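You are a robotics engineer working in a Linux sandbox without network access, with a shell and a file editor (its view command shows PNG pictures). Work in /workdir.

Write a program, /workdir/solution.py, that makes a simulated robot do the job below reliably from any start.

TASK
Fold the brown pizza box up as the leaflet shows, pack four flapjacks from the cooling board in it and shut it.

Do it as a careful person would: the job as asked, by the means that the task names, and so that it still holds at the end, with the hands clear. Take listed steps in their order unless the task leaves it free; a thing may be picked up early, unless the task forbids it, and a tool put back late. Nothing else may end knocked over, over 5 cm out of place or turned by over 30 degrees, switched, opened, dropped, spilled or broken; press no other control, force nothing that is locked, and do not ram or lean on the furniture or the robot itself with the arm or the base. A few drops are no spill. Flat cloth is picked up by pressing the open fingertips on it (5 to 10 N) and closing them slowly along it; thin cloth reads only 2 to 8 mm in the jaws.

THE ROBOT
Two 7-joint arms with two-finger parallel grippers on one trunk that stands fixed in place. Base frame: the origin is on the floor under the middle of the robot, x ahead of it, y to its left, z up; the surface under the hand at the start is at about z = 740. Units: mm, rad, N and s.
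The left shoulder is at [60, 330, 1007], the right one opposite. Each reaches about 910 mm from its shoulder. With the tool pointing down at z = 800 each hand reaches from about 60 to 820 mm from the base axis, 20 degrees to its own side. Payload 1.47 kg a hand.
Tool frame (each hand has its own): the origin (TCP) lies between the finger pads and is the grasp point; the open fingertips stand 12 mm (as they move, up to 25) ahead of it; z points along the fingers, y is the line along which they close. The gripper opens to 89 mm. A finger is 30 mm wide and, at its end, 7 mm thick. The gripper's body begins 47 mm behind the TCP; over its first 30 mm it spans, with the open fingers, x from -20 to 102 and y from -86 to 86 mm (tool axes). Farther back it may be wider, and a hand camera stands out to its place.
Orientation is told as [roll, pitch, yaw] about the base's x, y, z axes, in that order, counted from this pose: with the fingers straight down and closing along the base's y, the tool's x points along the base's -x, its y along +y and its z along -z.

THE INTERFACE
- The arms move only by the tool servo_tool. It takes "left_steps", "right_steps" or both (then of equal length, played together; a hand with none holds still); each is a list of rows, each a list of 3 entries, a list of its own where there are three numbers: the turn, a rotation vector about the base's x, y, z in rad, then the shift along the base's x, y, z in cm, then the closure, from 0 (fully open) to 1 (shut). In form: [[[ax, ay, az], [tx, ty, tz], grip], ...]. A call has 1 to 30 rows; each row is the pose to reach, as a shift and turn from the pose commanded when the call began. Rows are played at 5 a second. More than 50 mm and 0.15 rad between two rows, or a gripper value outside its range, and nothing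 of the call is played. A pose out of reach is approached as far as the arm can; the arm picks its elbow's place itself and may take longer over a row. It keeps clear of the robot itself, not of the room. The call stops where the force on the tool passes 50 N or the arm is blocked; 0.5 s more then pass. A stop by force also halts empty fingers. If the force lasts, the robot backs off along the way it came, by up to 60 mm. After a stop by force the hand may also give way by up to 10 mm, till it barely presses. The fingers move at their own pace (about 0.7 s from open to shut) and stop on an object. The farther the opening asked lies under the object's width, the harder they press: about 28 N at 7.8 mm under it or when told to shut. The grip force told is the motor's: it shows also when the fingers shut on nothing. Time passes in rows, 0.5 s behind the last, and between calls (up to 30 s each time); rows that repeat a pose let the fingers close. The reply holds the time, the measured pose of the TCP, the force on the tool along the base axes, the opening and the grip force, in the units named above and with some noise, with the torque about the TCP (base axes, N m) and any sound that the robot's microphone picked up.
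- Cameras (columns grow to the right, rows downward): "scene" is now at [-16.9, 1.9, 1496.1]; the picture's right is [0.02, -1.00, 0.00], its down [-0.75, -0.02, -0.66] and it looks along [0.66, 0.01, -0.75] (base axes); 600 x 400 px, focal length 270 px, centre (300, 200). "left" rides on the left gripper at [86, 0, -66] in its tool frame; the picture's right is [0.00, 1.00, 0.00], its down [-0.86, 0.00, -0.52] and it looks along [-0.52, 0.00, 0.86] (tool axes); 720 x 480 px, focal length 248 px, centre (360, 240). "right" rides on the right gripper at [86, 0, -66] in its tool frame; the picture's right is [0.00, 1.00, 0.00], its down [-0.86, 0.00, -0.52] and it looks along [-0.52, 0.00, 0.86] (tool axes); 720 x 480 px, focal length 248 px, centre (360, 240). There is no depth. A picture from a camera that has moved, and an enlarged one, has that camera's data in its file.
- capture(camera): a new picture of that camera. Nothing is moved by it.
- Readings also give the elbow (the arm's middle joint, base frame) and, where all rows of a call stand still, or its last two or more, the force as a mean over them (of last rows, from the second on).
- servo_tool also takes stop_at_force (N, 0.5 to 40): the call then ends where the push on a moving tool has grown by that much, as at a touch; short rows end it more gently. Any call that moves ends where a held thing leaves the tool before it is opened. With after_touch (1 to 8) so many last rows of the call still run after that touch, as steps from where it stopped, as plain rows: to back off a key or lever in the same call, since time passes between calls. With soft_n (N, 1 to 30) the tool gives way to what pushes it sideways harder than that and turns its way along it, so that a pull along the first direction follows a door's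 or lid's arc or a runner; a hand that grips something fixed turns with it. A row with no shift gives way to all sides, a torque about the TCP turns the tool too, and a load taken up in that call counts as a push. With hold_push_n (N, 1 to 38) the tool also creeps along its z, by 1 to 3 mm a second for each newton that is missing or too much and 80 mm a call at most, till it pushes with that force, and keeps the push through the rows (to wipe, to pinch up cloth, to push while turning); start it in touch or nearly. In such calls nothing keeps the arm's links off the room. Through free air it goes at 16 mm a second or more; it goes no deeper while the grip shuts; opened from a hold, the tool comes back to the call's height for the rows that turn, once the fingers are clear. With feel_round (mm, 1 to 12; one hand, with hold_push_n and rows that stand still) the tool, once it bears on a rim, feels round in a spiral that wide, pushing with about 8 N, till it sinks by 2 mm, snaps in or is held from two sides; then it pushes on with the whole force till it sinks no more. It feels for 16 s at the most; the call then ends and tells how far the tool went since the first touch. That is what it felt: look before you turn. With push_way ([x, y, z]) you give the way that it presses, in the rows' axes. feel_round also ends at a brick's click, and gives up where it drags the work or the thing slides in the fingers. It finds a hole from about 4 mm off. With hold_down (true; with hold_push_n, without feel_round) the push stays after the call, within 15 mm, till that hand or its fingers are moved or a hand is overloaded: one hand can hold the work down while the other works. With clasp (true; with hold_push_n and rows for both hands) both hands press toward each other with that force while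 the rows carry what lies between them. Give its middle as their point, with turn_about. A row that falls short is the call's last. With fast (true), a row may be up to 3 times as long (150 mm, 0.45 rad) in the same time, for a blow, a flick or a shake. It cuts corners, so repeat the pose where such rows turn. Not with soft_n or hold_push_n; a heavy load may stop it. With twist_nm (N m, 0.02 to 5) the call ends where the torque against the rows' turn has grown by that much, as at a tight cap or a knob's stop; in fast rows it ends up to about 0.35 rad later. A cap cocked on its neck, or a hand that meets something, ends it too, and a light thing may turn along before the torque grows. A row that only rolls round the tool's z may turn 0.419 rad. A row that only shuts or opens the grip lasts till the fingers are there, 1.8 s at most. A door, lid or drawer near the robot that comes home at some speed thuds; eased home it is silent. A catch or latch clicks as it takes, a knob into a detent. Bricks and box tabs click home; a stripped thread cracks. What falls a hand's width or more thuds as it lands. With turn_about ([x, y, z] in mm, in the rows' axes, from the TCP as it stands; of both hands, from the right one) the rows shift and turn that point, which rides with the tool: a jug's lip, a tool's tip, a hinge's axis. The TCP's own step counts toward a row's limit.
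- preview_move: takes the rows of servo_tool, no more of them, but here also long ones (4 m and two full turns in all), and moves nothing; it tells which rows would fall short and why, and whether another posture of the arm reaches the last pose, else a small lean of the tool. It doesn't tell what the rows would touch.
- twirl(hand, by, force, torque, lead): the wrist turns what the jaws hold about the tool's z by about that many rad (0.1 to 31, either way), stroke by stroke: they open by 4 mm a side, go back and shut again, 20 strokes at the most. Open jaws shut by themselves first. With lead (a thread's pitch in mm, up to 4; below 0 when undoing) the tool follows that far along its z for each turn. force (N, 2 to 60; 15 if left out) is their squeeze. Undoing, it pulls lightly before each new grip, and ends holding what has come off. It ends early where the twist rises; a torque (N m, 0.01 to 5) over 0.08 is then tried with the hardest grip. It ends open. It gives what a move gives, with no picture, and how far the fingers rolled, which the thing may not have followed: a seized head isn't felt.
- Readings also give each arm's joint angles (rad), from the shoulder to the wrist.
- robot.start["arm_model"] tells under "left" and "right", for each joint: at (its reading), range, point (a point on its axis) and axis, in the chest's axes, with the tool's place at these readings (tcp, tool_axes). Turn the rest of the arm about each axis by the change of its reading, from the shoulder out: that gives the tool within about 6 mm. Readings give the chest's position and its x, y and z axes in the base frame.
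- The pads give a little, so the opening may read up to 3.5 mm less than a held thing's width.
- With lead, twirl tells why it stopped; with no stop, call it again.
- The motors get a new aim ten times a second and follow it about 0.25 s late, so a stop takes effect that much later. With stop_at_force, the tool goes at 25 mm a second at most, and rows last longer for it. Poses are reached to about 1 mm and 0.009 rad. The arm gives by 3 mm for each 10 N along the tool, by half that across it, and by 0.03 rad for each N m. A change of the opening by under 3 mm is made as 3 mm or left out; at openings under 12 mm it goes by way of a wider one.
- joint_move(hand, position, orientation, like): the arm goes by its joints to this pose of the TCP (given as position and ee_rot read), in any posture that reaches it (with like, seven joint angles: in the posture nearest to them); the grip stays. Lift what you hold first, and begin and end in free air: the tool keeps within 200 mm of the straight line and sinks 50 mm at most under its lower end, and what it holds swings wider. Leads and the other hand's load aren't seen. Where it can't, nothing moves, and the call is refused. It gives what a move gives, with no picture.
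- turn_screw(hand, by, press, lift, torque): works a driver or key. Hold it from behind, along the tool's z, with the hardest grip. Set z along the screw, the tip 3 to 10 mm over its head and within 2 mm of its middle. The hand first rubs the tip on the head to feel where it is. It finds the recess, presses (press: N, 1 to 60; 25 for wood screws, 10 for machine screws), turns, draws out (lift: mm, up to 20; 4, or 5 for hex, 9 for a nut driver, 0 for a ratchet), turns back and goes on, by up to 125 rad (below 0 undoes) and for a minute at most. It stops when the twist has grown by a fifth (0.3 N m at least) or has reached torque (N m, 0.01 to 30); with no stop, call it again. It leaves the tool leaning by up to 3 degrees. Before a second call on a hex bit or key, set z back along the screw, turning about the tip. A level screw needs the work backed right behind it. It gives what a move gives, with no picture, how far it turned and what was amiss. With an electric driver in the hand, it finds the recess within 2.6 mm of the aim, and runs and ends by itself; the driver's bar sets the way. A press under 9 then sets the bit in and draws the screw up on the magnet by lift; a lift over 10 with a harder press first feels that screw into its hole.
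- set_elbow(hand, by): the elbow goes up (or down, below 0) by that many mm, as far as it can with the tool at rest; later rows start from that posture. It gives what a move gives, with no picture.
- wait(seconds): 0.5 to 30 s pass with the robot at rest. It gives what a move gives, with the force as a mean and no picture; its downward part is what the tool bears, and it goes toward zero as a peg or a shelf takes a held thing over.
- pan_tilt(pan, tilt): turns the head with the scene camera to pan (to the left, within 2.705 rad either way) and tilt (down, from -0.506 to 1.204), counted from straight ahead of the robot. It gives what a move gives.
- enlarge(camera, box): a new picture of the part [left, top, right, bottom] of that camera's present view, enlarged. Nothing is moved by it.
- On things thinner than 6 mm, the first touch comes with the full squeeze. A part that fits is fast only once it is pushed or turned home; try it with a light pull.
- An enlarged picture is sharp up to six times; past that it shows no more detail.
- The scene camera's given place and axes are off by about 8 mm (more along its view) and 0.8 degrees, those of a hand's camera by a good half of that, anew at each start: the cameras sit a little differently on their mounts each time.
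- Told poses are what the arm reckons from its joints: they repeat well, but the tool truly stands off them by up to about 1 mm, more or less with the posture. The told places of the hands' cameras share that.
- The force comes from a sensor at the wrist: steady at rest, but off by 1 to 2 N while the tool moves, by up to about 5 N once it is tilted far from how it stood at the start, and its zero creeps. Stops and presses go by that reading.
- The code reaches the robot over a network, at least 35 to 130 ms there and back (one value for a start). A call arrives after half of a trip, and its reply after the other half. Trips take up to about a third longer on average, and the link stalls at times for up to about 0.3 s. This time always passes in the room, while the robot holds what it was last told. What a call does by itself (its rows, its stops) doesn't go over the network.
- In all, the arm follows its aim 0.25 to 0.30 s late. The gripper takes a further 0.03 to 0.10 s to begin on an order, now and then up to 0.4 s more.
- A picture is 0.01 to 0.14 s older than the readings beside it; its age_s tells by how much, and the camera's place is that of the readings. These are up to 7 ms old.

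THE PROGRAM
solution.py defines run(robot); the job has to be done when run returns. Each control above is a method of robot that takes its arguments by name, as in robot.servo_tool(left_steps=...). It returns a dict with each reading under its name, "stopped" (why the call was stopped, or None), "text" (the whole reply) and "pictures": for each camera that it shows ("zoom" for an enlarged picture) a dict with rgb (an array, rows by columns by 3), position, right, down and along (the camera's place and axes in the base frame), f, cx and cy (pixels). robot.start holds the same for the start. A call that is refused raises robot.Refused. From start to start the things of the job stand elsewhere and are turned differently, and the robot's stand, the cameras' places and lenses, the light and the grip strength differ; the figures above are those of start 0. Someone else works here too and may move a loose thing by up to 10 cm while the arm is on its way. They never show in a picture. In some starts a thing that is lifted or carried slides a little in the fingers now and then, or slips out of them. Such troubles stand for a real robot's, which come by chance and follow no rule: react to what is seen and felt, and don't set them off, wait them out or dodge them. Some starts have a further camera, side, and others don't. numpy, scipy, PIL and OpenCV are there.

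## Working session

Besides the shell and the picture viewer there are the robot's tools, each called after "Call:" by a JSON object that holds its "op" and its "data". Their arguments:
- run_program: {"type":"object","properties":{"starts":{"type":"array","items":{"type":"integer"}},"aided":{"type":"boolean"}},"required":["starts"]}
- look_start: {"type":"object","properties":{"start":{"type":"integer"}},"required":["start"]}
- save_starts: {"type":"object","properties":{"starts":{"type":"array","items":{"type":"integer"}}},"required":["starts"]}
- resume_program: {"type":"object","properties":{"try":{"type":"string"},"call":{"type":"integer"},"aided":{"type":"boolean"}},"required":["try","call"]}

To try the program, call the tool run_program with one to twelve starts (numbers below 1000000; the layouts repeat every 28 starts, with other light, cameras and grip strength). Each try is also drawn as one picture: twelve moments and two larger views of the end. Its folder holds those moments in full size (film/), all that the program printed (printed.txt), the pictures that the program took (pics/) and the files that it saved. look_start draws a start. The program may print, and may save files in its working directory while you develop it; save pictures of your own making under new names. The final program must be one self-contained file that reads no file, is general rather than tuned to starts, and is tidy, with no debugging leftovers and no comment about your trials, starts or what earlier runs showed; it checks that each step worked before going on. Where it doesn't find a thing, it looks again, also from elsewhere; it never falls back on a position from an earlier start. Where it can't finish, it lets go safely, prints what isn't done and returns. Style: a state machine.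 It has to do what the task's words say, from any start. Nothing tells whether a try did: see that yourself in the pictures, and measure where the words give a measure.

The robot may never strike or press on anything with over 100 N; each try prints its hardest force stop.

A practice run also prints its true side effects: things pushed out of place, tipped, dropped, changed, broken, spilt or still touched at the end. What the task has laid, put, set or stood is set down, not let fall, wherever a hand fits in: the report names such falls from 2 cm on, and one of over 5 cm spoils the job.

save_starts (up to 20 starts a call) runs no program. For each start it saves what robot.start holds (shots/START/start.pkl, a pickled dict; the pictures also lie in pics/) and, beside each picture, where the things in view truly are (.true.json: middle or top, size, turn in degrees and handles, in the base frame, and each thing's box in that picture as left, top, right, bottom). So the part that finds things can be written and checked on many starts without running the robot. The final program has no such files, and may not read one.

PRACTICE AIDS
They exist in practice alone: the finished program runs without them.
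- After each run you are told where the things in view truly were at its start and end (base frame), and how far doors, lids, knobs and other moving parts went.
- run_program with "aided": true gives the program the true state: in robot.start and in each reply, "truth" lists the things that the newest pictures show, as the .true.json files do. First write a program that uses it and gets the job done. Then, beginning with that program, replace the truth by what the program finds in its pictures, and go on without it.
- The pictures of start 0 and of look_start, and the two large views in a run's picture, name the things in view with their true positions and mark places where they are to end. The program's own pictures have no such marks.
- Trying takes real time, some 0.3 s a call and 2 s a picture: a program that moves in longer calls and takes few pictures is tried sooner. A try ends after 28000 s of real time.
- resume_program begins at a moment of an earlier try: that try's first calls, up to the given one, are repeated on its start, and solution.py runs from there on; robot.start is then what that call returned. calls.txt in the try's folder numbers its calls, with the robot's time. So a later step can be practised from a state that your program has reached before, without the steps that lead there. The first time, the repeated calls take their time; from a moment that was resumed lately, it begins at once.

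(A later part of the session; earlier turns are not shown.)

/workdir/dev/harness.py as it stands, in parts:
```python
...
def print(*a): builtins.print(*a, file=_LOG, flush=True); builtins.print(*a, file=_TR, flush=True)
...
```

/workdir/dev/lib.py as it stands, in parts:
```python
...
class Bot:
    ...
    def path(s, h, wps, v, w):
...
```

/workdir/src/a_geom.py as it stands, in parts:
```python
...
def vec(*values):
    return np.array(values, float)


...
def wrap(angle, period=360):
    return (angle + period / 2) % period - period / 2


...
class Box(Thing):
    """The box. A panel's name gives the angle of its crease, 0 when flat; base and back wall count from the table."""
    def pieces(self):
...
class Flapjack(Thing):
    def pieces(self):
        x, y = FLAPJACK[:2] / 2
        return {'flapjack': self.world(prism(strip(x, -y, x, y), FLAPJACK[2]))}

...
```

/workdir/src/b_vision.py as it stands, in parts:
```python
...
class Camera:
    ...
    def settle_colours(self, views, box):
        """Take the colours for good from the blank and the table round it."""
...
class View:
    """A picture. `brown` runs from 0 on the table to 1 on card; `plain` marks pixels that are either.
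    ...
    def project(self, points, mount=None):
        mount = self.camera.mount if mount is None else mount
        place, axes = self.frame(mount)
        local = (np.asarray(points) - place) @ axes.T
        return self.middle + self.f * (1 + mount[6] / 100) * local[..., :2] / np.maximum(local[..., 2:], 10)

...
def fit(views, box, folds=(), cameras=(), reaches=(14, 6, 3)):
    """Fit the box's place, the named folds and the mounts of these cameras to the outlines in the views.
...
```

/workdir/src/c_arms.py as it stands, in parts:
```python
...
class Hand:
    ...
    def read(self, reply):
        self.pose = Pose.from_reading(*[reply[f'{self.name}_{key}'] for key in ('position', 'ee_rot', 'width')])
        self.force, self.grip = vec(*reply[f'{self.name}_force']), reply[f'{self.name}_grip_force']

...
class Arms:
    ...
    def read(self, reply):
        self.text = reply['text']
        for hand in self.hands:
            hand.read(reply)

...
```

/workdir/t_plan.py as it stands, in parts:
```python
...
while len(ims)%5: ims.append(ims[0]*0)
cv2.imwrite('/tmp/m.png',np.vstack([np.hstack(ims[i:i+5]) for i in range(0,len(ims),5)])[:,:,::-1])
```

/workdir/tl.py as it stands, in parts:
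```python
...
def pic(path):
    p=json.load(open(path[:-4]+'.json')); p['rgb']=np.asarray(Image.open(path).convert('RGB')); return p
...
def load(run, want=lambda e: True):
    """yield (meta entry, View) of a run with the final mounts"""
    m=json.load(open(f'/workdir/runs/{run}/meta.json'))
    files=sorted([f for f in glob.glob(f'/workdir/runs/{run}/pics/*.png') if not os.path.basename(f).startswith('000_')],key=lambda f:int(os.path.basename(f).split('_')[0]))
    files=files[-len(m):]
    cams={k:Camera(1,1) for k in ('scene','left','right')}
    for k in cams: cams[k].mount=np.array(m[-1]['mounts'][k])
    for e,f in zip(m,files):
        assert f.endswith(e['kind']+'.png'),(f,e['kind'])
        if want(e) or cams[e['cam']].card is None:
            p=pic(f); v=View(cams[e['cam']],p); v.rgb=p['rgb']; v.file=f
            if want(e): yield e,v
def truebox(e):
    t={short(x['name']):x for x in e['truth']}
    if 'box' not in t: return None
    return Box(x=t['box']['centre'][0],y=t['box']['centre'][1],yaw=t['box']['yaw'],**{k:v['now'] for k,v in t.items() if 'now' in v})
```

Call:
{"op": "run_program", "data": {"starts": [2,19,8,0,3], "aided": true}}

```text
start 2: the program ran to its end; ended at 229 s after 136 calls; force stops 0; side effects: none; picture: runs/065_start2/film.png
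truly, at the start (base frame, mm): brown pizza box middle [482.0, -66.0, 741.0], turned -179.0 degrees; flapjack middle [516.0, 267.0, 759.0], turned 104.0 degrees; brown pizza box inside top [482.0, -67.0, 743.0], turned -179.0 degrees; flapjack middle [596.0, 254.0, 759.0], turned 94.0 degrees; flapjack middle [443.0, 232.0, 759.0], turned 97.0 degrees; flapjack middle [669.0, 289.0, 759.0], turned 101.0 degrees; brown pizza box back wall middle [483.0, -166.0, 741.0], turned to -0.0 degrees (shut 90.0, open 0.0); brown pizza box right side middle [376.0, -67.0, 741.0], turned to -0.0 degrees (shut 90.0, open 0.0); brown pizza box right back ear middle [377.0, -167.0, 741.0], turned to 0.0 degrees (shut 90.0, open 0.0); brown pizza box front wall middle [481.0, 35.0, 741.0], turned to -0.0 degrees (shut 90.0, open 0.0); brown pizza box left side middle [587.0, -65.0, 741.0], turned to -0.0 degrees (shut 90.0, open 0.0); brown pizza box left back ear middle [588.0, -165.0, 741.0], turned to 0.0 degrees (shut 90.0, open 0.0); brown pizza box right front ear middle [375.0, 36.0, 741.0], turned to -0.0 degrees (shut 90.0, open 0.0); brown pizza box lid middle [484.0, -262.0, 741.0], turned to 0.0 degrees (shut 90.0, open 0.0); brown pizza box wall top middle [481.0, 63.0, 741.0], turned to -0.0 degrees (shut 90.0, open 0.0); brown pizza box right lid wing middle [388.0, -266.0, 741.0], turned to 0.0 degrees (shut 90.0, open 0.0)
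truly, at the end (base frame, mm): brown pizza box middle [525.0, -80.0, 742.0], turned -178.0 degrees; flapjack middle [516.0, 267.0, 759.0], turned 104.0 degrees; brown pizza box inside top [525.0, -81.0, 743.0], turned -178.0 degrees; flapjack middle [596.0, 254.0, 759.0], turned 94.0 degrees; flapjack middle [443.0, 232.0, 759.0], turned 97.0 degrees; flapjack middle [669.0, 289.0, 759.0], turned 101.0 degrees; brown pizza box left back ear middle [586.0, -149.0, 769.0], turned to 93.4 degrees (shut 90.0, open 0.0); brown pizza box right back ear middle [469.0, -154.0, 769.0], turned to 92.4 degrees (shut 90.0, open 0.0); brown pizza box back wall middle [528.0, -180.0, 742.0], turned to -0.0 degrees (shut 90.0, open 0.0); brown pizza box left side middle [610.0, -76.0, 765.0], turned to 81.2 degrees (shut 90.0, open 0.0); brown pizza box right side middle [440.0, -83.0, 765.0], turned to 81.6 degrees (shut 90.0, open 0.0); brown pizza box front wall middle [521.0, 21.0, 742.0], turned to 0.0 degrees (shut 90.0, open 0.0); brown pizza box wall top middle [520.0, 49.0, 742.0], turned to -0.0 degrees (shut 90.0, open 0.0); brown pizza box left front ear middle [612.0, 26.0, 764.0], turned to -12.5 degrees (shut 90.0, open 0.0); brown pizza box inner wall middle [519.0, 76.0, 742.0], turned to 0.0 degrees (shut 90.0, open 0.0); brown pizza box right front ear middle [430.0, 19.0, 764.0], turned to -12.5 degrees (shut 90.0, open 0.0)
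truly, parts that move: brown pizza box back wall turns from 90 (shut) to 0 (open) degrees: -0 at the start, -0 to -0 on the way, -0 at the end; brown pizza box right side turns from 90 (shut) to 0 (open) degrees: -0 at the start, -0 to 146.2 on the way, 81.6 at the end; brown pizza box right back ear turns from 90 (shut) to 0 (open) degrees: 0 at the start, -27.9 to 159.1 on the way, 92.4 at the end; brown pizza box front wall turns from 90 (shut) to 0 (open) degrees: -0 at the start, -0 to 0.1 on the way, 0 at the end; brown pizza box left side turns from 90 (shut) to 0 (open) degrees: -0 at the start, -0 to 146.6 on the way, 81.2 at the end; brown pizza box left back ear turns from 90 (shut) to 0 (open) degrees: 0 at the start, -27.9 to 160.5 on the way, 93.4 at the end; brown pizza box right front ear turns from 90 (shut) to 0 (open) degrees: -0 at the start, -27.9 to -0 on the way, -12.5 at the end; brown pizza box lid turns from 90 (shut) to 0 (open) degrees: 0 at the start, 0 to 0 on the way, 0 at the end

start 19: the program ran to its end; ended at 174 s after 116 calls; force stops 0; side effects: bake box is still touched; picture: runs/065_start19/film.png
truly, at the start (base frame, mm): brown pizza box middle [648.0, -78.0, 741.0], turned -168.0 degrees; flapjack middle [723.0, 179.0, 759.0], turned -88.0 degrees; brown pizza box inside top [648.0, -80.0, 743.0], turned -168.0 degrees; flapjack middle [648.0, 208.0, 759.0], turned -98.0 degrees; flapjack middle [801.0, 197.0, 759.0], turned -96.0 degrees; flapjack middle [569.0, 190.0, 759.0], turned -92.0 degrees; brown pizza box right side middle [544.0, -100.0, 741.0], turned to -0.0 degrees (shut 90.0, open 0.0); brown pizza box right back ear middle [565.0, -198.0, 741.0], turned to 0.0 degrees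 (shut 90.0, open 0.0); brown pizza box right front ear middle [523.0, 0.0, 741.0], turned to -0.0 degrees (shut 90.0, open 0.0); brown pizza box right lid wing middle [596.0, -293.0, 741.0], turned to 0.0 degrees (shut 90.0, open 0.0); brown pizza box back wall middle [669.0, -177.0, 741.0], turned to -0.0 degrees (shut 90.0, open 0.0); brown pizza box front wall middle [627.0, 20.0, 741.0], turned to -0.0 degrees (shut 90.0, open 0.0); brown pizza box inner wall middle [616.0, 74.0, 741.0], turned to 0.0 degrees (shut 90.0, open 0.0); cooling board middle [685.0, 194.0, 745.0], turned -94.0 degrees; brown pizza box wall top middle [621.0, 47.0, 741.0], turned to -0.0 degrees (shut 90.0, open 0.0); brown pizza box lid middle [688.0, -270.0, 741.0], turned to 0.0 degrees (shut 90.0, open 0.0)
truly, at the end (base frame, mm): brown pizza box middle [512.0, -88.0, 741.0], turned 180.0 degrees; flapjack middle [723.0, 179.0, 759.0], turned -88.0 degrees; brown pizza box inside top [512.0, -90.0, 743.0], turned 180.0 degrees; flapjack middle [648.0, 208.0, 759.0], turned -98.0 degrees; flapjack middle [801.0, 197.0, 759.0], turned -96.0 degrees; flapjack middle [569.0, 190.0, 759.0], turned -92.0 degrees; brown pizza box front wall middle [512.0, 13.0, 742.0], turned to 0.0 degrees (shut 90.0, open 0.0); brown pizza box wall top middle [512.0, 40.0, 742.0], turned to -0.0 degrees (shut 90.0, open 0.0); brown pizza box left front ear middle [601.0, 14.0, 765.0], turned to -10.1 degrees (shut 90.0, open 0.0); brown pizza box left side middle [595.0, -88.0, 766.0], turned to 85.5 degrees (shut 90.0, open 0.0); brown pizza box inner wall middle [513.0, 67.0, 742.0], turned to 0.0 degrees (shut 90.0, open 0.0); brown pizza box right front ear middle [407.0, 15.0, 742.0], turned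 to 0.0 degrees (shut 90.0, open 0.0); brown pizza box right side middle [406.0, -88.0, 742.0], turned to 0.0 degrees (shut 90.0, open 0.0); brown pizza box back wall middle [511.0, -189.0, 741.0], turned to -0.0 degrees (shut 90.0, open 0.0); brown pizza box left back ear middle [600.0, -188.0, 765.0], turned to -10.1 degrees (shut 90.0, open 0.0); brown pizza box right back ear middle [406.0, -188.0, 742.0], turned to 0.0 degrees (shut 90.0, open 0.0)
truly, parts that move: brown pizza box right side turns from 90 (shut) to 0 (open) degrees: -0 at the start, -0 to -0 on the way, 0 at the end; brown pizza box right back ear turns from 90 (shut) to 0 (open) degrees: 0 at the start, 0 to 0 on the way, 0 at the end; brown pizza box right front ear turns from 90 (shut) to 0 (open) degrees: -0 at the start, -0 to -0 on the way, 0 at the end; brown pizza box right lid wing turns from 90 (shut) to 0 (open) degrees: 0 at the start, 0 to 0 on the way, 0 at the end; brown pizza box back wall turns from 90 (shut) to 0 (open) degrees: -0 at the start, -0 to -0 on the way, -0 at the end; brown pizza box front wall turns from 90 (shut) to 0 (open) degrees: -0 at the start, -0 to 0.1 on the way, 0 at the end; brown pizza box inner wall turns from 90 (shut) to 0 (open) degrees: 0 at the start, 0 to 0.1 on the way, 0 at the end; brown pizza box wall top turns from 90 (shut) to 0 (open) degrees: -0 at the start, -0 to -0 on the way, -0 at the end

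start 8: the program ran to its end; ended at 435 s after 235 calls; force stops 0; side effects: none; picture: runs/065_start8/film.png
truly, at the start (base frame, mm): brown pizza box middle [567.0, -76.0, 741.0], turned 142.0 degrees; flapjack middle [707.0, 151.0, 759.0], turned -134.0 degrees; brown pizza box inside top [566.0, -78.0, 743.0], turned 142.0 degrees; flapjack middle [594.0, 255.0, 759.0], turned -136.0 degrees; flapjack middle [634.0, 185.0, 759.0], turned -126.0 degrees; flapjack middle [521.0, 289.0, 759.0], turned -130.0 degrees; cooling board middle [614.0, 220.0, 745.0], turned -132.0 degrees; brown pizza box right front ear middle [545.0, 69.0, 741.0], turned to -0.0 degrees (shut 90.0, open 0.0); brown pizza box right back ear middle [422.0, -92.0, 741.0], turned to 0.0 degrees (shut 90.0, open 0.0); brown pizza box right lid wing middle [370.0, -176.0, 741.0], turned to 0.0 degrees (shut 90.0, open 0.0); brown pizza box lid middle [447.0, -232.0, 741.0], turned to 0.0 degrees (shut 90.0, open 0.0); brown pizza box back wall middle [505.0, -156.0, 741.0], turned to -0.0 degrees (shut 90.0, open 0.0); brown pizza box right side middle [483.0, -12.0, 741.0], turned to -0.0 degrees (shut 90.0, open 0.0); brown pizza box lid flap middle [391.0, -304.0, 741.0], turned to 0.0 degrees (shut 90.0, open 0.0); brown pizza box inner wall middle [661.0, 47.0, 741.0], turned to 0.0 degrees (shut 90.0, open 0.0); brown pizza box wall top middle [645.0, 25.0, 741.0], turned to -0.0 degrees (shut 90.0, open 0.0)
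truly, at the end (base frame, mm): brown pizza box middle [504.0, -60.0, 741.0], turned 180.0 degrees; flapjack middle [707.0, 151.0, 759.0], turned -134.0 degrees; brown pizza box inside top [504.0, -62.0, 743.0], turned 180.0 degrees; flapjack middle [594.0, 255.0, 759.0], turned -136.0 degrees; flapjack middle [634.0, 185.0, 759.0], turned -126.0 degrees; flapjack middle [521.0, 289.0, 759.0], turned -130.0 degrees; brown pizza box lid middle [504.0, -256.0, 754.0], turned to -1.0 degrees (shut 90.0, open 0.0); brown pizza box back wall middle [504.0, -161.0, 744.0], turned to 6.7 degrees (shut 90.0, open 0.0); brown pizza box right back ear middle [449.0, -132.0, 766.0], turned to 93.8 degrees (shut 90.0, open 0.0); brown pizza box left back ear middle [559.0, -133.0, 766.0], turned to 92.3 degrees (shut 90.0, open 0.0); brown pizza box right lid wing middle [409.0, -259.0, 755.0], turned to 0.1 degrees (shut 90.0, open 0.0); brown pizza box lid flap middle [504.0, -346.0, 764.0], turned to 0.9 degrees (shut 90.0, open 0.0); brown pizza box left lid wing middle [599.0, -259.0, 755.0], turned to 0.0 degrees (shut 90.0, open 0.0); brown pizza box right side middle [423.0, -60.0, 766.0], turned to 89.1 degrees (shut 90.0, open 0.0); brown pizza box left side middle [586.0, -61.0, 766.0], turned to 89.1 degrees (shut 90.0, open 0.0); brown pizza box wall top middle [505.0, 13.0, 790.0], turned to 86.3 degrees (shut 90.0, open 0.0)
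truly, parts that move: brown pizza box right front ear turns from 90 (shut) to 0 (open) degrees: -0 at the start, -32.8 to 141.4 on the way, 89.6 at the end; brown pizza box right back ear turns from 90 (shut) to 0 (open) degrees: 0 at the start, -32.8 to 161.4 on the way, 93.8 at the end; brown pizza box right lid wing turns from 90 (shut) to 0 (open) degrees: 0 at the start, 0 to 0.1 on the way, 0.1 at the end; brown pizza box lid turns from 90 (shut) to 0 (open) degrees: 0 at the start, -1.9 to 11.8 on the way, -1 at the end; brown pizza box back wall turns from 90 (shut) to 0 (open) degrees: -0 at the start, -1.2 to 6.7 on the way, 6.7 at the end; brown pizza box right side turns from 90 (shut) to 0 (open) degrees: -0 at the start, -0 to 147.8 on the way, 89.1 at the end; brown pizza box lid flap turns from 90 (shut) to 0 (open) degrees: 0 at the start, 0 to 1.6 on the way, 0.9 at the end; brown pizza box inner wall turns from 90 (shut) to 0 (open) degrees: 0 at the start, 0 to 111.6 on the way, 92.8 at the end

start 0: the program ran to its end; ended at 278 s after 167 calls; force stops 0; side effects: bake box is still touched; picture: runs/065_start0/film.png
truly, at the start (base frame, mm): brown pizza box middle [599.0, -243.0, 741.0], turned 6.0 degrees; flapjack middle [563.0, 287.0, 759.0], turned -95.0 degrees; brown pizza box inside top [598.0, -241.0, 743.0], turned 6.0 degrees; flapjack middle [717.0, 285.0, 759.0], turned -92.0 degrees; flapjack middle [485.0, 264.0, 759.0], turned -88.0 degrees; flapjack middle [639.0, 262.0, 759.0], turned -85.0 degrees; brown pizza box left back ear middle [483.0, -155.0, 741.0], turned to 0.0 degrees (shut 90.0, open 0.0); brown pizza box left lid wing middle [482.0, -55.0, 741.0], turned to 0.0 degrees (shut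 90.0, open 0.0); brown pizza box left side middle [493.0, -255.0, 741.0], turned to -0.0 degrees (shut 90.0, open 0.0); brown pizza box back wall middle [588.0, -143.0, 741.0], turned to -0.0 degrees (shut 90.0, open 0.0); brown pizza box lid middle [577.0, -48.0, 741.0], turned to 0.0 degrees (shut 90.0, open 0.0); brown pizza box left front ear middle [505.0, -356.0, 741.0], turned to -0.0 degrees (shut 90.0, open 0.0); brown pizza box lid flap middle [567.0, 42.0, 741.0], turned to 0.0 degrees (shut 90.0, open 0.0); brown pizza box right back ear middle [692.0, -132.0, 741.0], turned to 0.0 degrees (shut 90.0, open 0.0); brown pizza box front wall middle [610.0, -343.0, 741.0], turned to -0.0 degrees (shut 90.0, open 0.0); brown pizza box right lid wing middle [672.0, -35.0, 741.0], turned to 0.0 degrees (shut 90.0, open 0.0)
truly, at the end (base frame, mm): brown pizza box middle [534.0, -96.0, 741.0], turned 179.0 degrees; flapjack middle [563.0, 287.0, 759.0], turned -95.0 degrees; brown pizza box inside top [534.0, -98.0, 743.0], turned 179.0 degrees; flapjack middle [485.0, 264.0, 759.0], turned -88.0 degrees; flapjack middle [639.0, 262.0, 759.0], turned -85.0 degrees; brown pizza box left back ear middle [592.0, -169.0, 769.0], turned to 93.4 degrees (shut 90.0, open 0.0); brown pizza box back wall middle [533.0, -197.0, 741.0], turned to 0.0 degrees (shut 90.0, open 0.0); brown pizza box right back ear middle [473.0, -167.0, 770.0], turned to 92.8 degrees (shut 90.0, open 0.0); brown pizza box left side middle [619.0, -97.0, 765.0], turned to 80.7 degrees (shut 90.0, open 0.0); brown pizza box right side middle [448.0, -95.0, 765.0], turned to 78.6 degrees (shut 90.0, open 0.0); brown pizza box front wall middle [535.0, 4.0, 742.0], turned to 0.0 degrees (shut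 90.0, open 0.0); brown pizza box wall top middle [535.0, 32.0, 742.0], turned to -0.0 degrees (shut 90.0, open 0.0); brown pizza box left front ear middle [627.0, 4.0, 764.0], turned to -12.5 degrees (shut 90.0, open 0.0); brown pizza box inner wall middle [536.0, 59.0, 742.0], turned to 0.0 degrees (shut 90.0, open 0.0); brown pizza box right front ear middle [444.0, 7.0, 764.0], turned to -9.6 degrees (shut 90.0, open 0.0); brown pizza box lid middle [531.0, -293.0, 741.0], turned to -0.0 degrees (shut 90.0, open 0.0)
truly, parts that move: brown pizza box left back ear turns from 90 (shut) to 0 (open) degrees: 0 at the start, -27.9 to 160.6 on the way, 93.4 at the end; brown pizza box left lid wing turns from 90 (shut) to 0 (open) degrees: 0 at the start, 0 to 0.1 on the way, 0.1 at the end; brown pizza box left side turns from 90 (shut) to 0 (open) degrees: -0 at the start, -0 to 146.6 on the way, 80.7 at the end; brown pizza box back wall turns from 90 (shut) to 0 (open) degrees: -0 at the start, -0 to 0.1 on the way, 0 at the end; brown pizza box lid turns from 90 (shut) to 0 (open) degrees: 0 at the start, -0.2 to 0 on the way, -0 at the end; brown pizza box left front ear turns from 90 (shut) to 0 (open) degrees: -0 at the start, -27.9 to -0 on the way, -12.5 at the end; brown pizza box lid flap turns from 90 (shut) to 0 (open) degrees: 0 at the start, 0 to 0 on the way, 0 at the end; brown pizza box right back ear turns from 90 (shut) to 0 (open) degrees: 0 at the start, -23.5 to 159.7 on the way, 92.8 at the end

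start 3: the program ran to its end; ended at 97 s after 60 calls; force stops 0; side effects: none; picture: runs/065_start3/film.png
truly, at the start (base frame, mm): brown pizza box middle [539.0, -63.0, 741.0], turned 169.0 degrees; flapjack middle [728.0, 210.0, 759.0], turned -92.0 degrees; brown pizza box inside top [539.0, -65.0, 743.0], turned 169.0 degrees; flapjack middle [882.0, 217.0, 759.0], turned -89.0 degrees; flapjack middle [652.0, 183.0, 759.0], turned -85.0 degrees; flapjack middle [806.0, 189.0, 759.0], turned -82.0 degrees; brown pizza box right back ear middle [417.0, -142.0, 741.0], turned to 0.0 degrees (shut 90.0, open 0.0); brown pizza box right side middle [435.0, -43.0, 741.0], turned to -0.0 degrees (shut 90.0, open 0.0); brown pizza box back wall middle [520.0, -162.0, 741.0], turned to -0.0 degrees (shut 90.0, open 0.0); brown pizza box right lid wing middle [408.0, -241.0, 741.0], turned to 0.0 degrees (shut 90.0, open 0.0); brown pizza box lid middle [503.0, -256.0, 741.0], turned to -0.0 degrees (shut 90.0, open 0.0); brown pizza box right front ear middle [455.0, 57.0, 741.0], turned to -0.0 degrees (shut 90.0, open 0.0); brown pizza box left back ear middle [624.0, -181.0, 741.0], turned to 0.0 degrees (shut 90.0, open 0.0); brown pizza box front wall middle [558.0, 36.0, 741.0], turned to -0.0 degrees (shut 90.0, open 0.0); brown pizza box left side middle [643.0, -83.0, 741.0], turned to -0.0 degrees (shut 90.0, open 0.0); brown pizza box wall top middle [563.0, 63.0, 741.0], turned to -0.0 degrees (shut 90.0, open 0.0)
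truly, at the end (base frame, mm): brown pizza box middle [511.0, -86.0, 742.0], turned 179.0 degrees; flapjack middle [728.0, 210.0, 759.0], turned -92.0 degrees; brown pizza box inside top [511.0, -87.0, 743.0], turned 179.0 degrees; flapjack middle [652.0, 183.0, 759.0], turned -85.0 degrees; brown pizza box front wall middle [513.0, 15.0, 742.0], turned to 0.0 degrees (shut 90.0, open 0.0); brown pizza box wall top middle [514.0, 42.0, 742.0], turned to -0.0 degrees (shut 90.0, open 0.0); brown pizza box inner wall middle [514.0, 69.0, 742.0], turned to 0.0 degrees (shut 90.0, open 0.0); brown pizza box right front ear middle [407.0, 19.0, 742.0], turned to 0.0 degrees (shut 90.0, open 0.0); brown pizza box right side middle [405.0, -83.0, 742.0], turned to 0.0 degrees (shut 90.0, open 0.0); brown pizza box back wall middle [508.0, -186.0, 741.0], turned to -0.0 degrees (shut 90.0, open 0.0); brown pizza box left front ear middle [618.0, 14.0, 742.0], turned to 0.0 degrees (shut 90.0, open 0.0); brown pizza box left side middle [616.0, -88.0, 742.0], turned to 0.0 degrees (shut 90.0, open 0.0); brown pizza box left back ear middle [614.0, -188.0, 742.0], turned to 0.0 degrees (shut 90.0, open 0.0); brown pizza box right back ear middle [403.0, -183.0, 742.0], turned to 0.0 degrees (shut 90.0, open 0.0); brown pizza box lid middle [506.0, -282.0, 741.0], turned to 0.0 degrees (shut 90.0, open 0.0); brown pizza box left lid wing middle [601.0, -287.0, 742.0], turned to 0.0 degrees (shut 90.0, open 0.0)
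truly, parts that move: brown pizza box right back ear turns from 90 (shut) to 0 (open) degrees: 0 at the start, 0 to 0 on the way, 0 at the end; brown pizza box right side turns from 90 (shut) to 0 (open) degrees: -0 at the start, -0 to -0 on the way, 0 at the end; brown pizza box back wall turns from 90 (shut) to 0 (open) degrees: -0 at the start, -0 to -0 on the way, -0 at the end; brown pizza box right lid wing turns from 90 (shut) to 0 (open) degrees: 0 at the start, 0 to 0 on the way, 0 at the end; brown pizza box lid turns from 90 (shut) to 0 (open) degrees: -0 at the start, -0 to -0 on the way, 0 at the end; brown pizza box right front ear turns from 90 (shut) to 0 (open) degrees: -0 at the start, -0 to -0 on the way, 0 at the end; brown pizza box left back ear turns from 90 (shut) to 0 (open) degrees: 0 at the start, 0 to 0 on the way, 0 at the end; brown pizza box front wall turns from 90 (shut) to 0 (open) degrees: -0 at the start, -0 to -0 on the way, 0 at the end
```

```bash
cd /workdir; for s in 2 19 0 3; do echo "--- $s"; grep -v "^ *File\|^ *\^\|^ *~\|Traceback\|^ *return\|^ *if \|^ *state\|^ *job" runs/065_start$s/log.txt | cut -c1-170 | tail -n +3 | grep -v "slide:locate" | tail -22; done
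```

```text
--- 2
#61 t=104 hold_down:locate (517 -83 179.9) err (-0.5 -1.5 -0.1) tilt 0 ffear -25/-13 fbear -25/-12
#65 t=109 fold_sides:locate (517 -83 179.9) err (-0.5 -0.5 -0.1) tilt 0 ffear -25/-13 fbear -25/-12
While folding the sides up: the box is not where it was.
== recover 66 t=110
   ! 69 recover/clear_hands/let_go stopped in row 3 (left hand): the held thing left the tool; the commanded pose is now the measured one
#80 t=134 recover:measure (516 -70 180.9) err (0.8 0.2 -0.1) tilt 0
#80 t=134 recover:measure (516 -70 180.9) err (1.1 0.0 -0.1) tilt 0
== align: 81 t=136
== fold_sides: 94 t=151
#98 t=154 hold_down:locate (523 -87 180.5) err (-0.4 -1.3 -0.5) tilt 0
#102 t=160 fold_sides:locate (523 -88 180.5) err (-0.6 -1.5 -0.5) tilt 0
#116 t=191 check:measure (523 -88 180.5) err (-4.6 -2.5 -1.5) tilt 0 nfear -25/-12 nbear -25/-12
== fold_ears 117 t=192
#119 t=194 fold_ears:locate (527 -87 181.3) err (-0.8 -1.4 -0.7) tilt 0 nfear -25/-12 nbear -25/-12
#129 t=222 check:measure (527 -87 181.3) err (0.2 -1.4 -0.7) tilt 0 fside 86/81 nside 87/82 nfear -25/-12
#134 t=228 hold_down:locate (527 -87 181.3) err (2.2 -7.4 -0.7) tilt 0 fside 86/81 nside 87/82 nfear -25/-12
While folding the ears in: the box is not where it was.
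== recover: 135 t=229
SystemExit

#136 t=229 end (527 -87 181.3) err (2.2 -7.4 -0.7) tilt 0 fside 86/81 nside 87/82 nfear -25/-12
{'flap': -0.0, 'near wing': 0.0, 'lid': 0.0, 'far wing': 0.0, 'near back ear': 92.4, 'back wall': -0.0, 'far back ear': 93.4, 'far side': 81.2, 'near side': 81.6, 'front 
--- 19
== fold_sides 46 t=69
#50 t=72 hold_down:locate (511 -92 180.8) err (-2.1 -0.8 0.8) tilt 0
#54 t=78 fold_sides:locate (515 -93 180.7) err (1.9 -1.7 0.7) tilt 0
#68 t=109 check:measure (515 -93 180.7) err (2.9 0.3 1.7) tilt 0 ffear -25/-10 fbear -25/-10
#73 t=114 hold_down:locate (511 -87 180.3) err (0.0 -0.6 1.3) tilt 0 ffear -25/-10 fbear -25/-10
#77 t=120 fold_sides:locate (511 -87 180.3) err (0.0 0.4 1.3) tilt 0 ffear -25/-10 fbear -25/-10
While folding the sides up: the box is not where it was.
== recover 78 t=121
   ! 81 recover/clear_hands/let_go stopped in row 3 (left hand): the held thing left the tool; the commanded pose is now the measured one
#92 t=147 recover:measure (508 -75 180.6) err (-0.7 -0.8 0.6) tilt 0
#92 t=147 recover:measure (508 -75 180.6) err (-0.9 -0.8 0.6) tilt 0
== align: 93 t=148
== fold_sides: 106 t=164
#110 t=168 hold_down:locate (511 -88 180.8) err (0.5 0.3 0.8) tilt 0
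#114 t=173 fold_sides:locate (511 -88 180.8) err (-0.5 0.3 0.8) tilt 0
While folding the sides up: the box is not where it was.
== recover: 115 t=174
SystemExit

#116 t=174 end (511 -88 180.8) err (-0.5 0.3 0.8) tilt 0
{'near wing': 0.0, 'lid': 0.0, 'near back ear': 0.0, 'flap': -0.0, 'back wall': -0.0, 'far wing': 0.0, 'near side': 0.0, 'far back ear': -10.1, 'far side': 85.5, 'near fr
--- 0
== recover 47 t=78
#59 t=103 recover:measure (530 -224 93.8) err (-0.8 0.2 -0.2) tilt 0
#59 t=103 recover:measure (530 -224 93.8) err (-0.8 0.2 -0.2) tilt 0
== align: 60 t=104
== fold_sides 98 t=152
#102 t=156 hold_down:locate (533 -99 178.5) err (-0.2 0.8 0.5) tilt 0
#106 t=161 fold_sides:locate (534 -100 178.4) err (-0.1 1.1 0.4) tilt 0
#120 t=193 check:measure (534 -100 178.4) err (1.9 2.1 1.4) tilt 0 ffear -25/-12 fbear -25/-12
#125 t=198 hold_down:locate (531 -97 177.9) err (0.0 0.8 -0.1) tilt 0 ffear -25/-12 fbear -25/-12
#129 t=204 fold_sides:locate (532 -99 177.8) err (0.1 0.4 -0.2) tilt 0 ffear -25/-12 fbear -25/-12
#143 t=235 check:measure (532 -99 177.8) err (-4.9 0.4 -1.2) tilt 0 ffear -25/-12 nfear -25/-10 nbear -25/-10 fbear -25/-12
== fold_ears 144 t=236
#146 t=237 fold_ears:locate (538 -98 179.2) err (0.7 0.9 0.2) tilt 0 ffear -25/-12 nfear -25/-10 nbear -25/-10 fbear -25/-12
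#156 t=266 check:measure (538 -98 179.2) err (0.7 0.9 0.2) tilt 0 ffear -25/-12 fside 87/81 nfear -25/-10 nside 86/79
#161 t=271 hold_down:locate (534 -95 179.4) err (-0.1 0.7 0.4) tilt 0 fside 87/81 nside 86/79 ffear -25/-12 nfear -25/-10
#165 t=276 fold_ears:locate (534 -95 179.4) err (-0.1 0.7 0.4) tilt 0 fside 87/81 nside 86/79 ffear -25/-12 nfear -25/-10
While folding the ears in: the box is not where it was.
== recover: 166 t=278
SystemExit

#167 t=278 end (534 -95 179.4) err (-0.1 0.7 0.4) tilt 0 fside 87/81 nside 86/79 ffear -25/-12 nfear -25/-10
{'far front ear': -12.5, 'far side': 80.7, 'inner wall': 0.0, 'wall top': -0.0, 'front wall': 0.0, 'near front ear': -9.6, 'near side': 78.6, 'back wall': 0.0, 'far back 
--- 3
== fold_sides 34 t=58
#38 t=62 hold_down:locate (512 -87 177.2) err (0.8 -0.5 -1.8) tilt 0
While folding the sides up: the box is not where it was.
== recover 39 t=63
#52 t=86 recover:measure (512 -86 177.3) err (0.9 0.0 -1.7) tilt 0
#52 t=86 recover:measure (512 -86 177.3) err (0.9 0.0 -1.7) tilt 0
== align: 53 t=88
== fold_sides: 54 t=89
#58 t=96 hold_down:locate (512 -86 177.3) err (0.9 0.0 -1.7) tilt 0
While folding the sides up: the box is not where it was.
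== recover: 59 t=97
SystemExit

#60 t=97 end (512 -86 177.3) err (0.9 0.0 -1.7) tilt 0
{'flap': -0.0, 'near wing': 0.0, 'lid': 0.0, 'far wing': 0.0, 'far back ear': 0.0, 'back wall': -0.0, 'near back ear': 0.0, 'far side': 0.0, 'near side': 0.0, 'front wall
```

```bash
cd /workdir; grep -v "^ *File\|^ *\^\|^ *~\|Traceback\|^ *return\|^ *if \|^ *state\|^ *job" runs/065_start8/log.txt | cut -c1-190 | tail -n +3 | grep -v "slide:locate" | tail -32; grep -n "While" runs/065_start0/log.txt | head -2; sed -n 3,9p runs/065_start0/log.txt
python3 - <<'P'
p='/workdir/tl.py'; s=open(p).read()
s=s.replace("""    for e,f in zip(m,files):
""","""    if any(e['state']!='survey' and e['state']!='SURVEY' for e in m):
        sv=[(e,View(cams[e['cam']],pic(f))) for e,f in zip(m,files) if e['state'] in('survey','SURVEY')][:8]
        if sv:
            for c in cams.values(): c.settle_colours([v for e,v in sv],truebox(sv[0][0]))
    for e,f in zip(m,files):
""")
open(p,'w').write(s)
P
cat > t2.py <<'P'
exec(open('tl.py').read())
from multiprocessing import Pool
def one(run):
    out=[]; L=list(load(run,lambda e:'locate' in e['where'])); G=[]
    for e,v in L:
        if G and G[-1][-1][0]['n']==e['n']-1 and G[-1][-1][0]['box']==e['box'] and len(G[-1])<2 and G[-1][-1][0]['cam']!=e['cam']: G[-1].append((e,v))
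        else: G.append([(e,v)])
    for g in G:
        e=g[-1][0]; b,o=fit([v for _,v in g],Box(**e['box'])); t=truebox(e)
        m,s=sum(x.matched for x in o),sum(x.seen for x in o)
        out.append((min((m+3)/np.maximum(s,1)),run,e['n'],e['where'][0],[os.path.basename(v.file) for _,v in g],m,s,vec(b['x']-t['x'],b['y']-t['y'],wrap(b['yaw']-t['yaw']))))
    return out
R=sorted(sum(Pool(2).map(one,sys.argv[1:]),[]),key=lambda r:r[0])
for r in R[:16]: print('%.2f'%r[0],*r[1:])
print(len(R),np.percentile([abs(r[-1]) for r in R],[50,90,100],axis=0))
P
python3 t2.py 065_start{0,2,3,8,19}
```

```text
#106 t=183 recover:measure (508 -74 179.4) err (0.4 -0.7 -0.6) tilt 0
== align: 107 t=184
== fold_sides: 120 t=200
#124 t=204 hold_down:locate (506 -88 179.6) err (-0.8 -0.0 -0.4) tilt 0
#128 t=209 fold_sides:locate (506 -89 179.7) err (-0.7 0.4 -0.3) tilt 0
#142 t=240 check:measure (506 -89 179.7) err (-1.7 0.4 -0.3) tilt 0 nfear -25/-15 nbear -25/-15
== fold_ears 143 t=242
#145 t=243 fold_ears:locate (508 -89 179.9) err (-0.3 0.1 -0.1) tilt 0 nfear -25/-15 nbear -25/-15
#155 t=271 check:measure (508 -89 179.9) err (-0.3 0.1 -0.1) tilt 0 fside 87/82 nside 88/82 nfear -25/-15
#160 t=277 hold_down:locate (505 -80 180.7) err (1.4 2.6 -0.3) tilt 0 fside 87/82 nside 88/82 nfear -25/-15
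#164 t=282 fold_ears:locate (506 -80 180.7) err (0.8 2.8 -0.3) tilt 0 nside 88/82 fside 87/82 nfear -25/-15
#174 t=311 check:measure (506 -80 180.7) err (0.8 2.8 -0.3) tilt 0
== fold_front 175 t=312
#177 t=316 fold_front:locate (508 -83 181.5) err (2.8 0.5 0.5) tilt 0
#184 t=331 check:measure (508 -83 181.5) err (2.8 0.5 0.5) tilt 0 nside 88/84 fside 87/84
   ! 188 staged/fold_front/roll_front stopped in row 18 (left hand): the held thing left the tool; the commanded pose is now the measured one
   ! 196 staged/fold_front/latch heard: click, click
#202 t=369 check:measure (508 -83 181.5) err (2.8 -1.5 -0.5) tilt 0
== align:: 203 t=370
#207 t=374 pinch_front:locate (505 -81 181.1) err (0.4 -0.3 -0.9) tilt 0
#213 t=386 drag:locate (505 -60 179.8) err (-0.3 -0.5 -0.2) tilt 0
== raise_lid 214 t=388
#222 t=409 check:measure (505 -60 179.8) err (0.7 0.5 -0.2) tilt 0
== fold_lid_flaps 228 t=426
#230 t=430 hold_lid:measure (505 -60 179.8) err (0.7 -0.5 -0.2) tilt 0
#233 t=434 hold_down:locate (505 -60 179.8) err (0.7 -0.5 -0.2) tilt 0 bwall 18/7
While folding the lid's wings and flap: the box is not where it was.
== recover: 234 t=435
SystemExit

#235 t=435 end (505 -60 179.8) err (0.7 -0.5 -0.2) tilt 0 bwall 18/7
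{'flap': 0.9, 'far wing': 0.0, 'lid': -1.0, 'near wing': 0.1, 'far back ear': 92.3, 'back wall': 6.7, 'far side': 89.1, 'near back ear': 93.8, 'near side': 89.1, 'far front ear': 89.6, 'fron
7:While folding the sides up: the box is not where it was.
30:While folding the ears in: the box is not where it was.
#24 t=46 slide:locate (599 -242 6.5) err (0.3 0.8 0.5) tilt 0
#33 t=59 slide:locate (540 -239 46.4) err (0.1 0.8 0.4) tilt 0
#36 t=63 slide:locate (540 -239 46.4) err (0.4 1.1 0.4) tilt 0
#46 t=76 slide:locate (526 -220 121.9) err (-4.5 4.0 27.9) tilt 0
While folding the sides up: the box is not where it was.
== recover 47 t=78
#59 t=103 recover:measure (530 -224 93.8) err (-0.8 0.2 -0.2) tilt 0
0.11 065_start0 46 slide ['057_left.png', '058_right.png'] [15 39] [164 361] [ 7.7  9.5 19.1]
0.19 065_start8 233 hold_down ['272_left.png', '273_right.png'] [12 45] [ 80 208] [ -5.1 -14.6   3. ]
0.32 065_start19 77 fold_sides ['096_right.png'] [14 52] [53 91] [ 2.3 -0.8  0.9]
0.42 065_start3 58 hold_down ['071_left.png', '072_right.png'] [93 93] [116 227] [ 4.5 -1.6 -1.9]
0.42 065_start19 114 fold_sides ['139_right.png'] [14 49] [40 70] [ 2.  -1.2  0.5]
0.43 065_start3 38 hold_down ['046_left.png', '047_right.png'] [96 96] [117 230] [ 4.7 -1.4 -1.9]
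0.47 065_start2 65 fold_sides ['082_right.png'] [ 24 122] [ 58 147] [-0.1 -1.5 -0.1]
0.49 065_start0 165 fold_ears ['198_left.png'] [42 60] [ 52 129] [0.  0.9 0.4]
0.49 065_start2 134 hold_down ['162_left.png', '163_right.png'] [151 113] [165 235] [ 1.5  2.9 -0.3]
0.51 065_start0 129 fold_sides ['157_right.png'] [ 28 120] [ 61 132] [ 0.1  0.4 -0.2]
0.55 065_start19 73 hold_down ['090_left.png', '091_right.png'] [98 79] [127 149] [ 0.  -0.6  1.3]
0.55 065_start0 146 fold_ears ['176_right.png'] [ 33 116] [ 65 145] [0.7 0.9 0.2]
0.57 065_start8 77 fold_sides ['096_right.png'] [ 23 106] [ 46 120] [-1.3  0.1 -0.7]
0.57 065_start0 161 hold_down ['192_left.png', '193_right.png'] [140 115] [183 207] [-0.1  0.7  0.4]
0.59 065_start19 50 hold_down ['061_left.png', '062_right.png'] [118 110] [131 192] [-2.1 -0.8  0.8]
0.59 065_start2 119 fold_ears ['145_right.png'] [ 36 140] [ 66 171] [-0.8 -1.3 -0.7]
64 [[ 0.5  0.8  0.5]
 [ 2.1  1.7  1.3]
 [ 7.7 14.6 19.1]]
```

```bash
cd /workdir; cat > ov.py <<'P'
exec(open('tl.py').read())
ims=[]
for a in sys.argv[1:]:
    run,f=a.split('/')
    for e,v in load(run,lambda e:True):
        if os.path.basename(v.file).startswith(f):
            b,o=fit([v],Box(**e['box'])); im=v.rgb.copy(); im[v.plain<0.5]=(im[v.plain<0.5]*0.5+(100,0,100)).astype(np.uint8)
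            for p in b.pieces().values(): cv2.polylines(im,[cv2.convexHull(v.project(p).astype(np.float32)).round().astype(np.int32)],True,(0,0,255),1)
            for t in o[0].targets: cv2.circle(im,tuple(t.round().astype(int)),1,(255,255,0),-1)
            cv2.putText(im,a,(4,16),0,0.6,(255,0,0),2); ims.append(im); break
ims+=[ims[0]*0]*(len(ims)%2)
Image.fromarray(np.vstack([np.hstack(ims[k:k+2]) for k in range(0,len(ims),2)])).save('/tmp/m.png')
P
python3 ov.py 065_start19/096 065_start3/046 065_start3/047 065_start0/198; awk '$1>=33 && $1<=45' runs/065_start0/trace.txt | cut -c1-200;  awk '$1>=209 && $1<=228' runs/065_start8/trace.txt | cut -c1-200
```

```text
  34 t=63 staged/align/slide L* [97.1 -1.8 75.8] w0.0 g22 F [-0.3 -0.3  0.4] R* [-97.2   2.1  76. ] w0.0 g23 F [-0.2 -0.5 -0.2]
  37 t=65 staged/align/slide L* [97.  -1.2 11.2] w0.0 g22 F [-0.5 -0.3  0.4] R* [-97.5   2.   11.3] w0.0 g23 F [-0.1 -0.3  0. ]
  38 t=66 staged/align/slide L* [97.5 -2.2  5.3] w0.0 g22 F [-0.4 -0.1  1.8] R  [-97.9   1.8  11.4] w0.0 g23 F [-0.4 -0.1  0.1]
  39 t=68 staged/align/slide L  [96.6 -1.1  5.5] w0.0 g23 F [-0.5 -0.3  0.7] R* [-97.6   2.5   5.7] w0.0 g22 F [-0.4 -0.1  0. ]
  40 t=69 staged/align/slide L* [96.6 -1.1  5. ] w0.0 g23 F [ 0.1 -1.   3.6] R* [-97.6   2.4   5.2] w0.0 g22 F [-2.4  3.5  8.2]
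  41 t=71 staged/align/slide L* [84.3 26.5  4.9] w0.0 g22 F [-0.4 -2.7  5.5] R* [-105.9   -7.4    5.1] w0.0 g22 F [-2.1  4.8 11.7]
  42 t=73 staged/align/slide L* [59.1 77.6  5. ] w0.0 g22 F [ 1.3 -3.1  6.1] R* [-79.  -60.7   5.3] w0.0 g22 F [-2.4  2.   7.1]
  43 t=75 staged/align/slide L* [ 30.2 114.4   4.9] w0.0 g22 F [-0.  -3.   7.4] R* [-23.2 -72.6   5.1] w0.0 g22 F [-3.6 -1.2  5.8]
  44 t=76 staged/align/slide L* [97.8 -0.8 95.9] w0.0 g23 F [-0.3  0.4  0.3] R* [-97.9   1.5  95.6] w0.0 g22 F [-0.4  0.3  0.2]
  209 t=378 align/drag/pinch_front L* [  0.1 -73.6  29.9] w9.5 g28 F [0.1 1.4 0. ] R  [ -3.8 201.4 200.4] w88.9 g0 F [ 0.2 -0.3 -0.3]
  210 t=381 staged/align/drag L  [  0.1 -73.5  30. ] w9.5 g28 F [ 0.2  1.4 -0.2] R* [142.2 385.3 297.9] w88.9 g0 F [ 0.3 -0.3 -0.2]
  211 t=383 staged/align/drag L* [ -1.  -94.4  29.8] w9.5 g28 F [ 0.3  1.3 -0.2] R  [142.2 385.2 297.8] w88.9 g0 F [ 0.1 -0.  -0.2]
  212 t=386 align/drag/hover L  [  0.5 -73.3  29.8] w9.5 g28 F [ 0.4  1.5 -0.4] R* [  0.3 200.2 199.6] w88.9 g0 F [ 0.1 -0.5 -0.3]
  214 t=388 staged L  [  0.5 -73.8  29.8] w9.5 g28 F [ 0.4  1.4 -0.4] R  [ -1.3 199.4 199.9] w88.9 g0 F [ 0.2 -0.4 -0.1]
  215 t=389 raise_lid/swing_lid/hover L  [  0.5 -73.8  29.8] w9.5 g28 F [ 0.2  1.4 -0.4] R* [  0.2 199.8 200. ] w88.9 g0 F [ 0.3 -0.3 -0.2]
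  216 t=394 staged/raise_lid/swing_lid L* [  0.4 -80.   30. ] w9.5 g28 F [ 0.3  1.7 -0.7] R* [ -0.2 352.   39.8] w0.0 g23 F [-0.1  0.2  0.4]
  217 t=396 staged/raise_lid/swing_lid L  [  0.3 -80.   30. ] w9.5 g28 F [ 0.4  1.7 -0.6] R* [  0.5 283.8  14. ] w0.0 g22 F [ 0.  -0.1  0.3]
  218 t=397 staged/raise_lid/swing_lid L* [  0.4 -72.9  30. ] w9.5 g28 F [ 0.2  1.1 -0.3] R* [  0.7 275.1  65.2] w0.0 g23 F [ 0.  -0.1 -0.4]
  219 t=403 staged/raise_lid/swing_lid L  [  0.1 -73.6  29.7] w9.5 g28 F [ 0.1  1.  -0.5] R* [  0.3  72.  172. ] w0.0 g23 F [-0.2  0.6  0.4]
  220 t=406 staged/raise_lid/swing_lid L  [  0.1 -73.4  29.8] w9.5 g28 F [-0.1  1.3 -0.5] R* [  0.2 321.6 160.4] w0.0 g22 F [0.1 0.  0.2]
  221 t=409 staged/raise_lid L  [  0.1 -73.4  29.8] w9.5 g28 F [ 0.4  1.5 -0.6] R* [ -0.6 299.9 259.8] w88.9 g0 F [ 0.2 -0.3 -0.5]
  223 t=416 staged/raise_lid L  [  0.2 -73.4  29.9] w9.5 g28 F [ 0.2  1.4 -0.3] R* [  0.1 259.7  10.8] w0.0 g23 F [ 0.1 -0.3  0.2]
  224 t=420 staged/raise_lid L  [  0.1 -73.4  29.9] w9.5 g28 F [-0.   1.6 -0.3] R* [  0.1 259.7  10.8] w0.0 g22 F [ 0.2 -0.2  0.3]
  225 t=422 staged/raise_lid L  [  0.1 -73.5  29.9] w9.5 g28 F [ 0.1  1.5 -0.4] R* [  0.3 235.5 143.1] w0.0 g22 F [ 0.2 -0.2  0. ]
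  226 t=424 staged/raise_lid/release_front L* [  0.1 -73.5  30.3] w29.6 g0 F [ 0.1  1.5 -0.3] R  [  0.2 235.5 142.9] w0.0 g23 F [0.3 0.  0. ]
  227 t=425 raise_lid/release_front/lift_off L* [  0.5 -73.6  91.7] w35.7 g0 F [ 0.1  1.4 -0.5] R  [  0.2 235.5 142.9] w0.0 g23 F [ 0.2 -0.2  0.1]
  228 t=426 staged L  [  0.6 -73.5  91.3] w35.7 g0 F [-0.   1.4 -0.5] R  [  0.2 235.5 142.9] w0.0 g23 F [ 0.4 -0.1  0.2]
```

View /tmp/m.png

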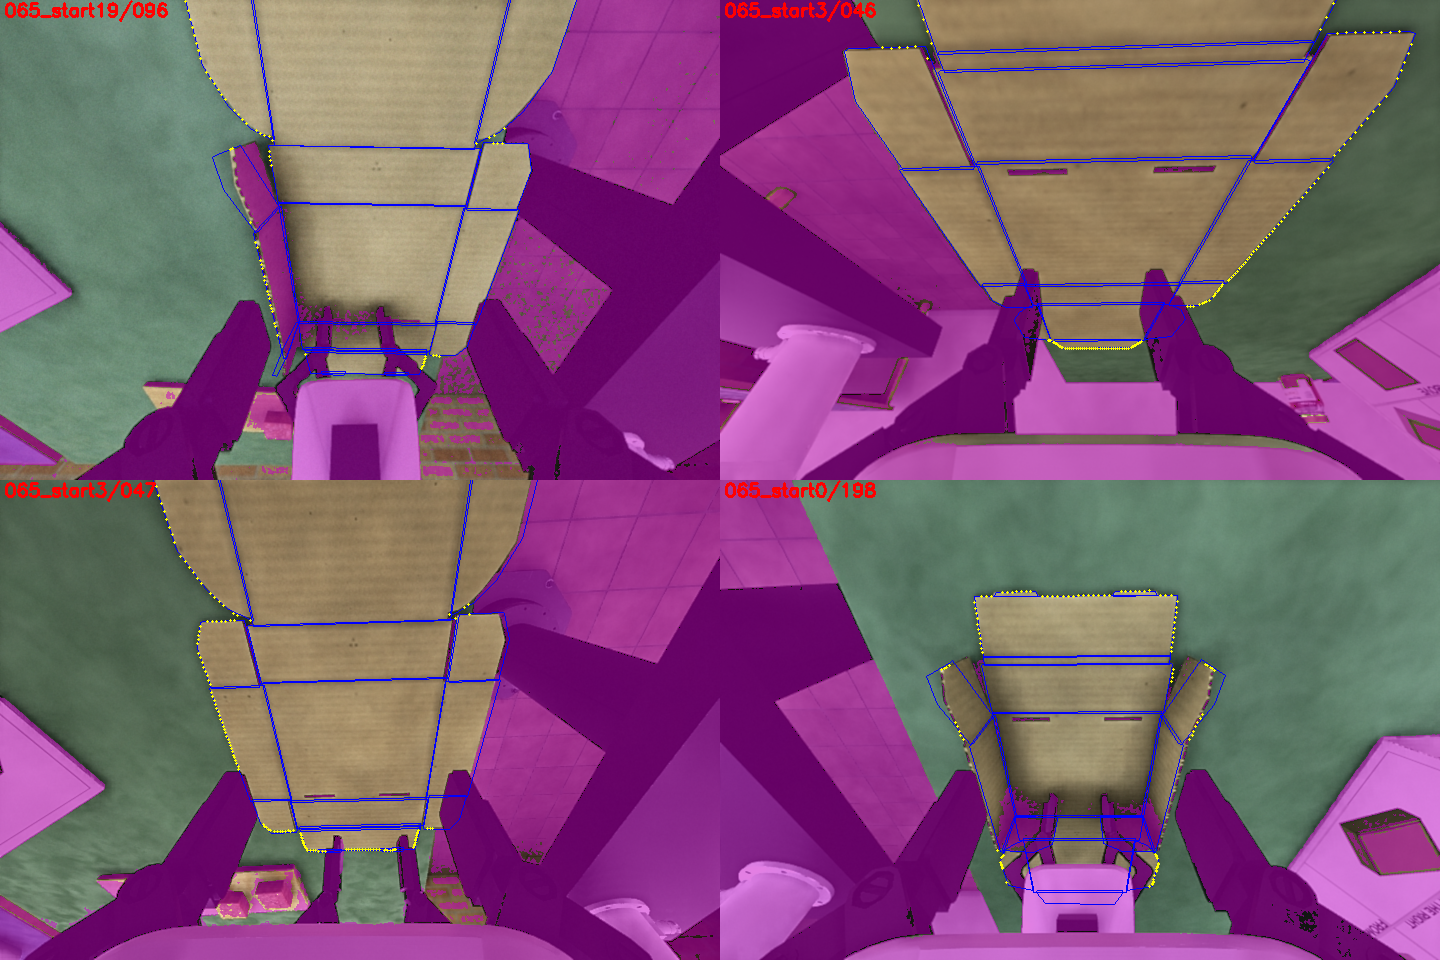

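```bash
cd /workdir; cat > ov2.py <<'P'
exec(open('tl.py').read())
ims=[]
for e,v in load(sys.argv[1],lambda e:e['n'] in map(int,sys.argv[2:])):
    im=v.rgb.copy(); t=truebox(e); print(e['n'],e['where'],{k:round(x) for k,x in t.values.items()})
    cv2.putText(im,str(e['n']),(4,22),0,0.8,(255,0,0),2); ims.append(im[:400,100:620])
ims+=[ims[0]*0]*(-len(ims)%3)
Image.fromarray(np.vstack([np.hstack(ims[k:k+3]) for k in range(0,len(ims),3)])).save('/tmp/m.png')
P
python3 ov2.py 065_start8 142 155 174 184 202 222
```

```text
142 ['fold_sides', 'check', 'see'] {'x': 508, 'y': -89, 'yaw': -180, 'front wall': 0, 'wall top': 0, 'far front ear': -16, 'far side': 87, 'inner wall': 0, 'near side': 88, 'near front ear': -15, 'back wall': 0, 'near back ear': -15, 'far back ear': -16}
155 ['fold_ears', 'check', 'see'] {'x': 508, 'y': -89, 'yaw': -180, 'front wall': 0, 'wall top': 0, 'far front ear': -16, 'far side': 82, 'inner wall': 0, 'near side': 82, 'near front ear': -15, 'near back ear': 94, 'far back ear': 92, 'back wall': 0}
174 ['fold_ears', 'check', 'see'] {'x': 505, 'y': -83, 'yaw': -179, 'near back ear': 94, 'far back ear': 92, 'back wall': 0, 'near side': 86, 'far side': 85, 'far front ear': 84, 'near front ear': 82, 'front wall': 0, 'wall top': 0, 'inner wall': 0}
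184 ['fold_front', 'check', 'see'] {'x': 505, 'y': -83, 'yaw': -179, 'inner wall': 1, 'near back ear': 94, 'far back ear': 92, 'back wall': 0, 'wall top': 1, 'near side': 84, 'far side': 84, 'front wall': 31, 'far front ear': 84, 'near front ear': 82}
202 ['fold_front', 'check', 'see'] {'x': 505, 'y': -81, 'yaw': -178, 'wall top': 88, 'inner wall': 91, 'front wall': 89, 'far front ear': 90, 'near front ear': 90, 'far back ear': 92, 'near back ear': 94, 'far side': 89, 'near side': 89, 'back wall': 0}
222 ['raise_lid', 'check', 'see'] {'x': 504, 'y': -61, 'yaw': 180, 'wall top': 88, 'inner wall': 93, 'front wall': 90, 'far front ear': 90, 'near front ear': 90, 'far side': 89, 'near side': 89, 'flap': 1, 'near back ear': 94, 'far back ear': 92}
```

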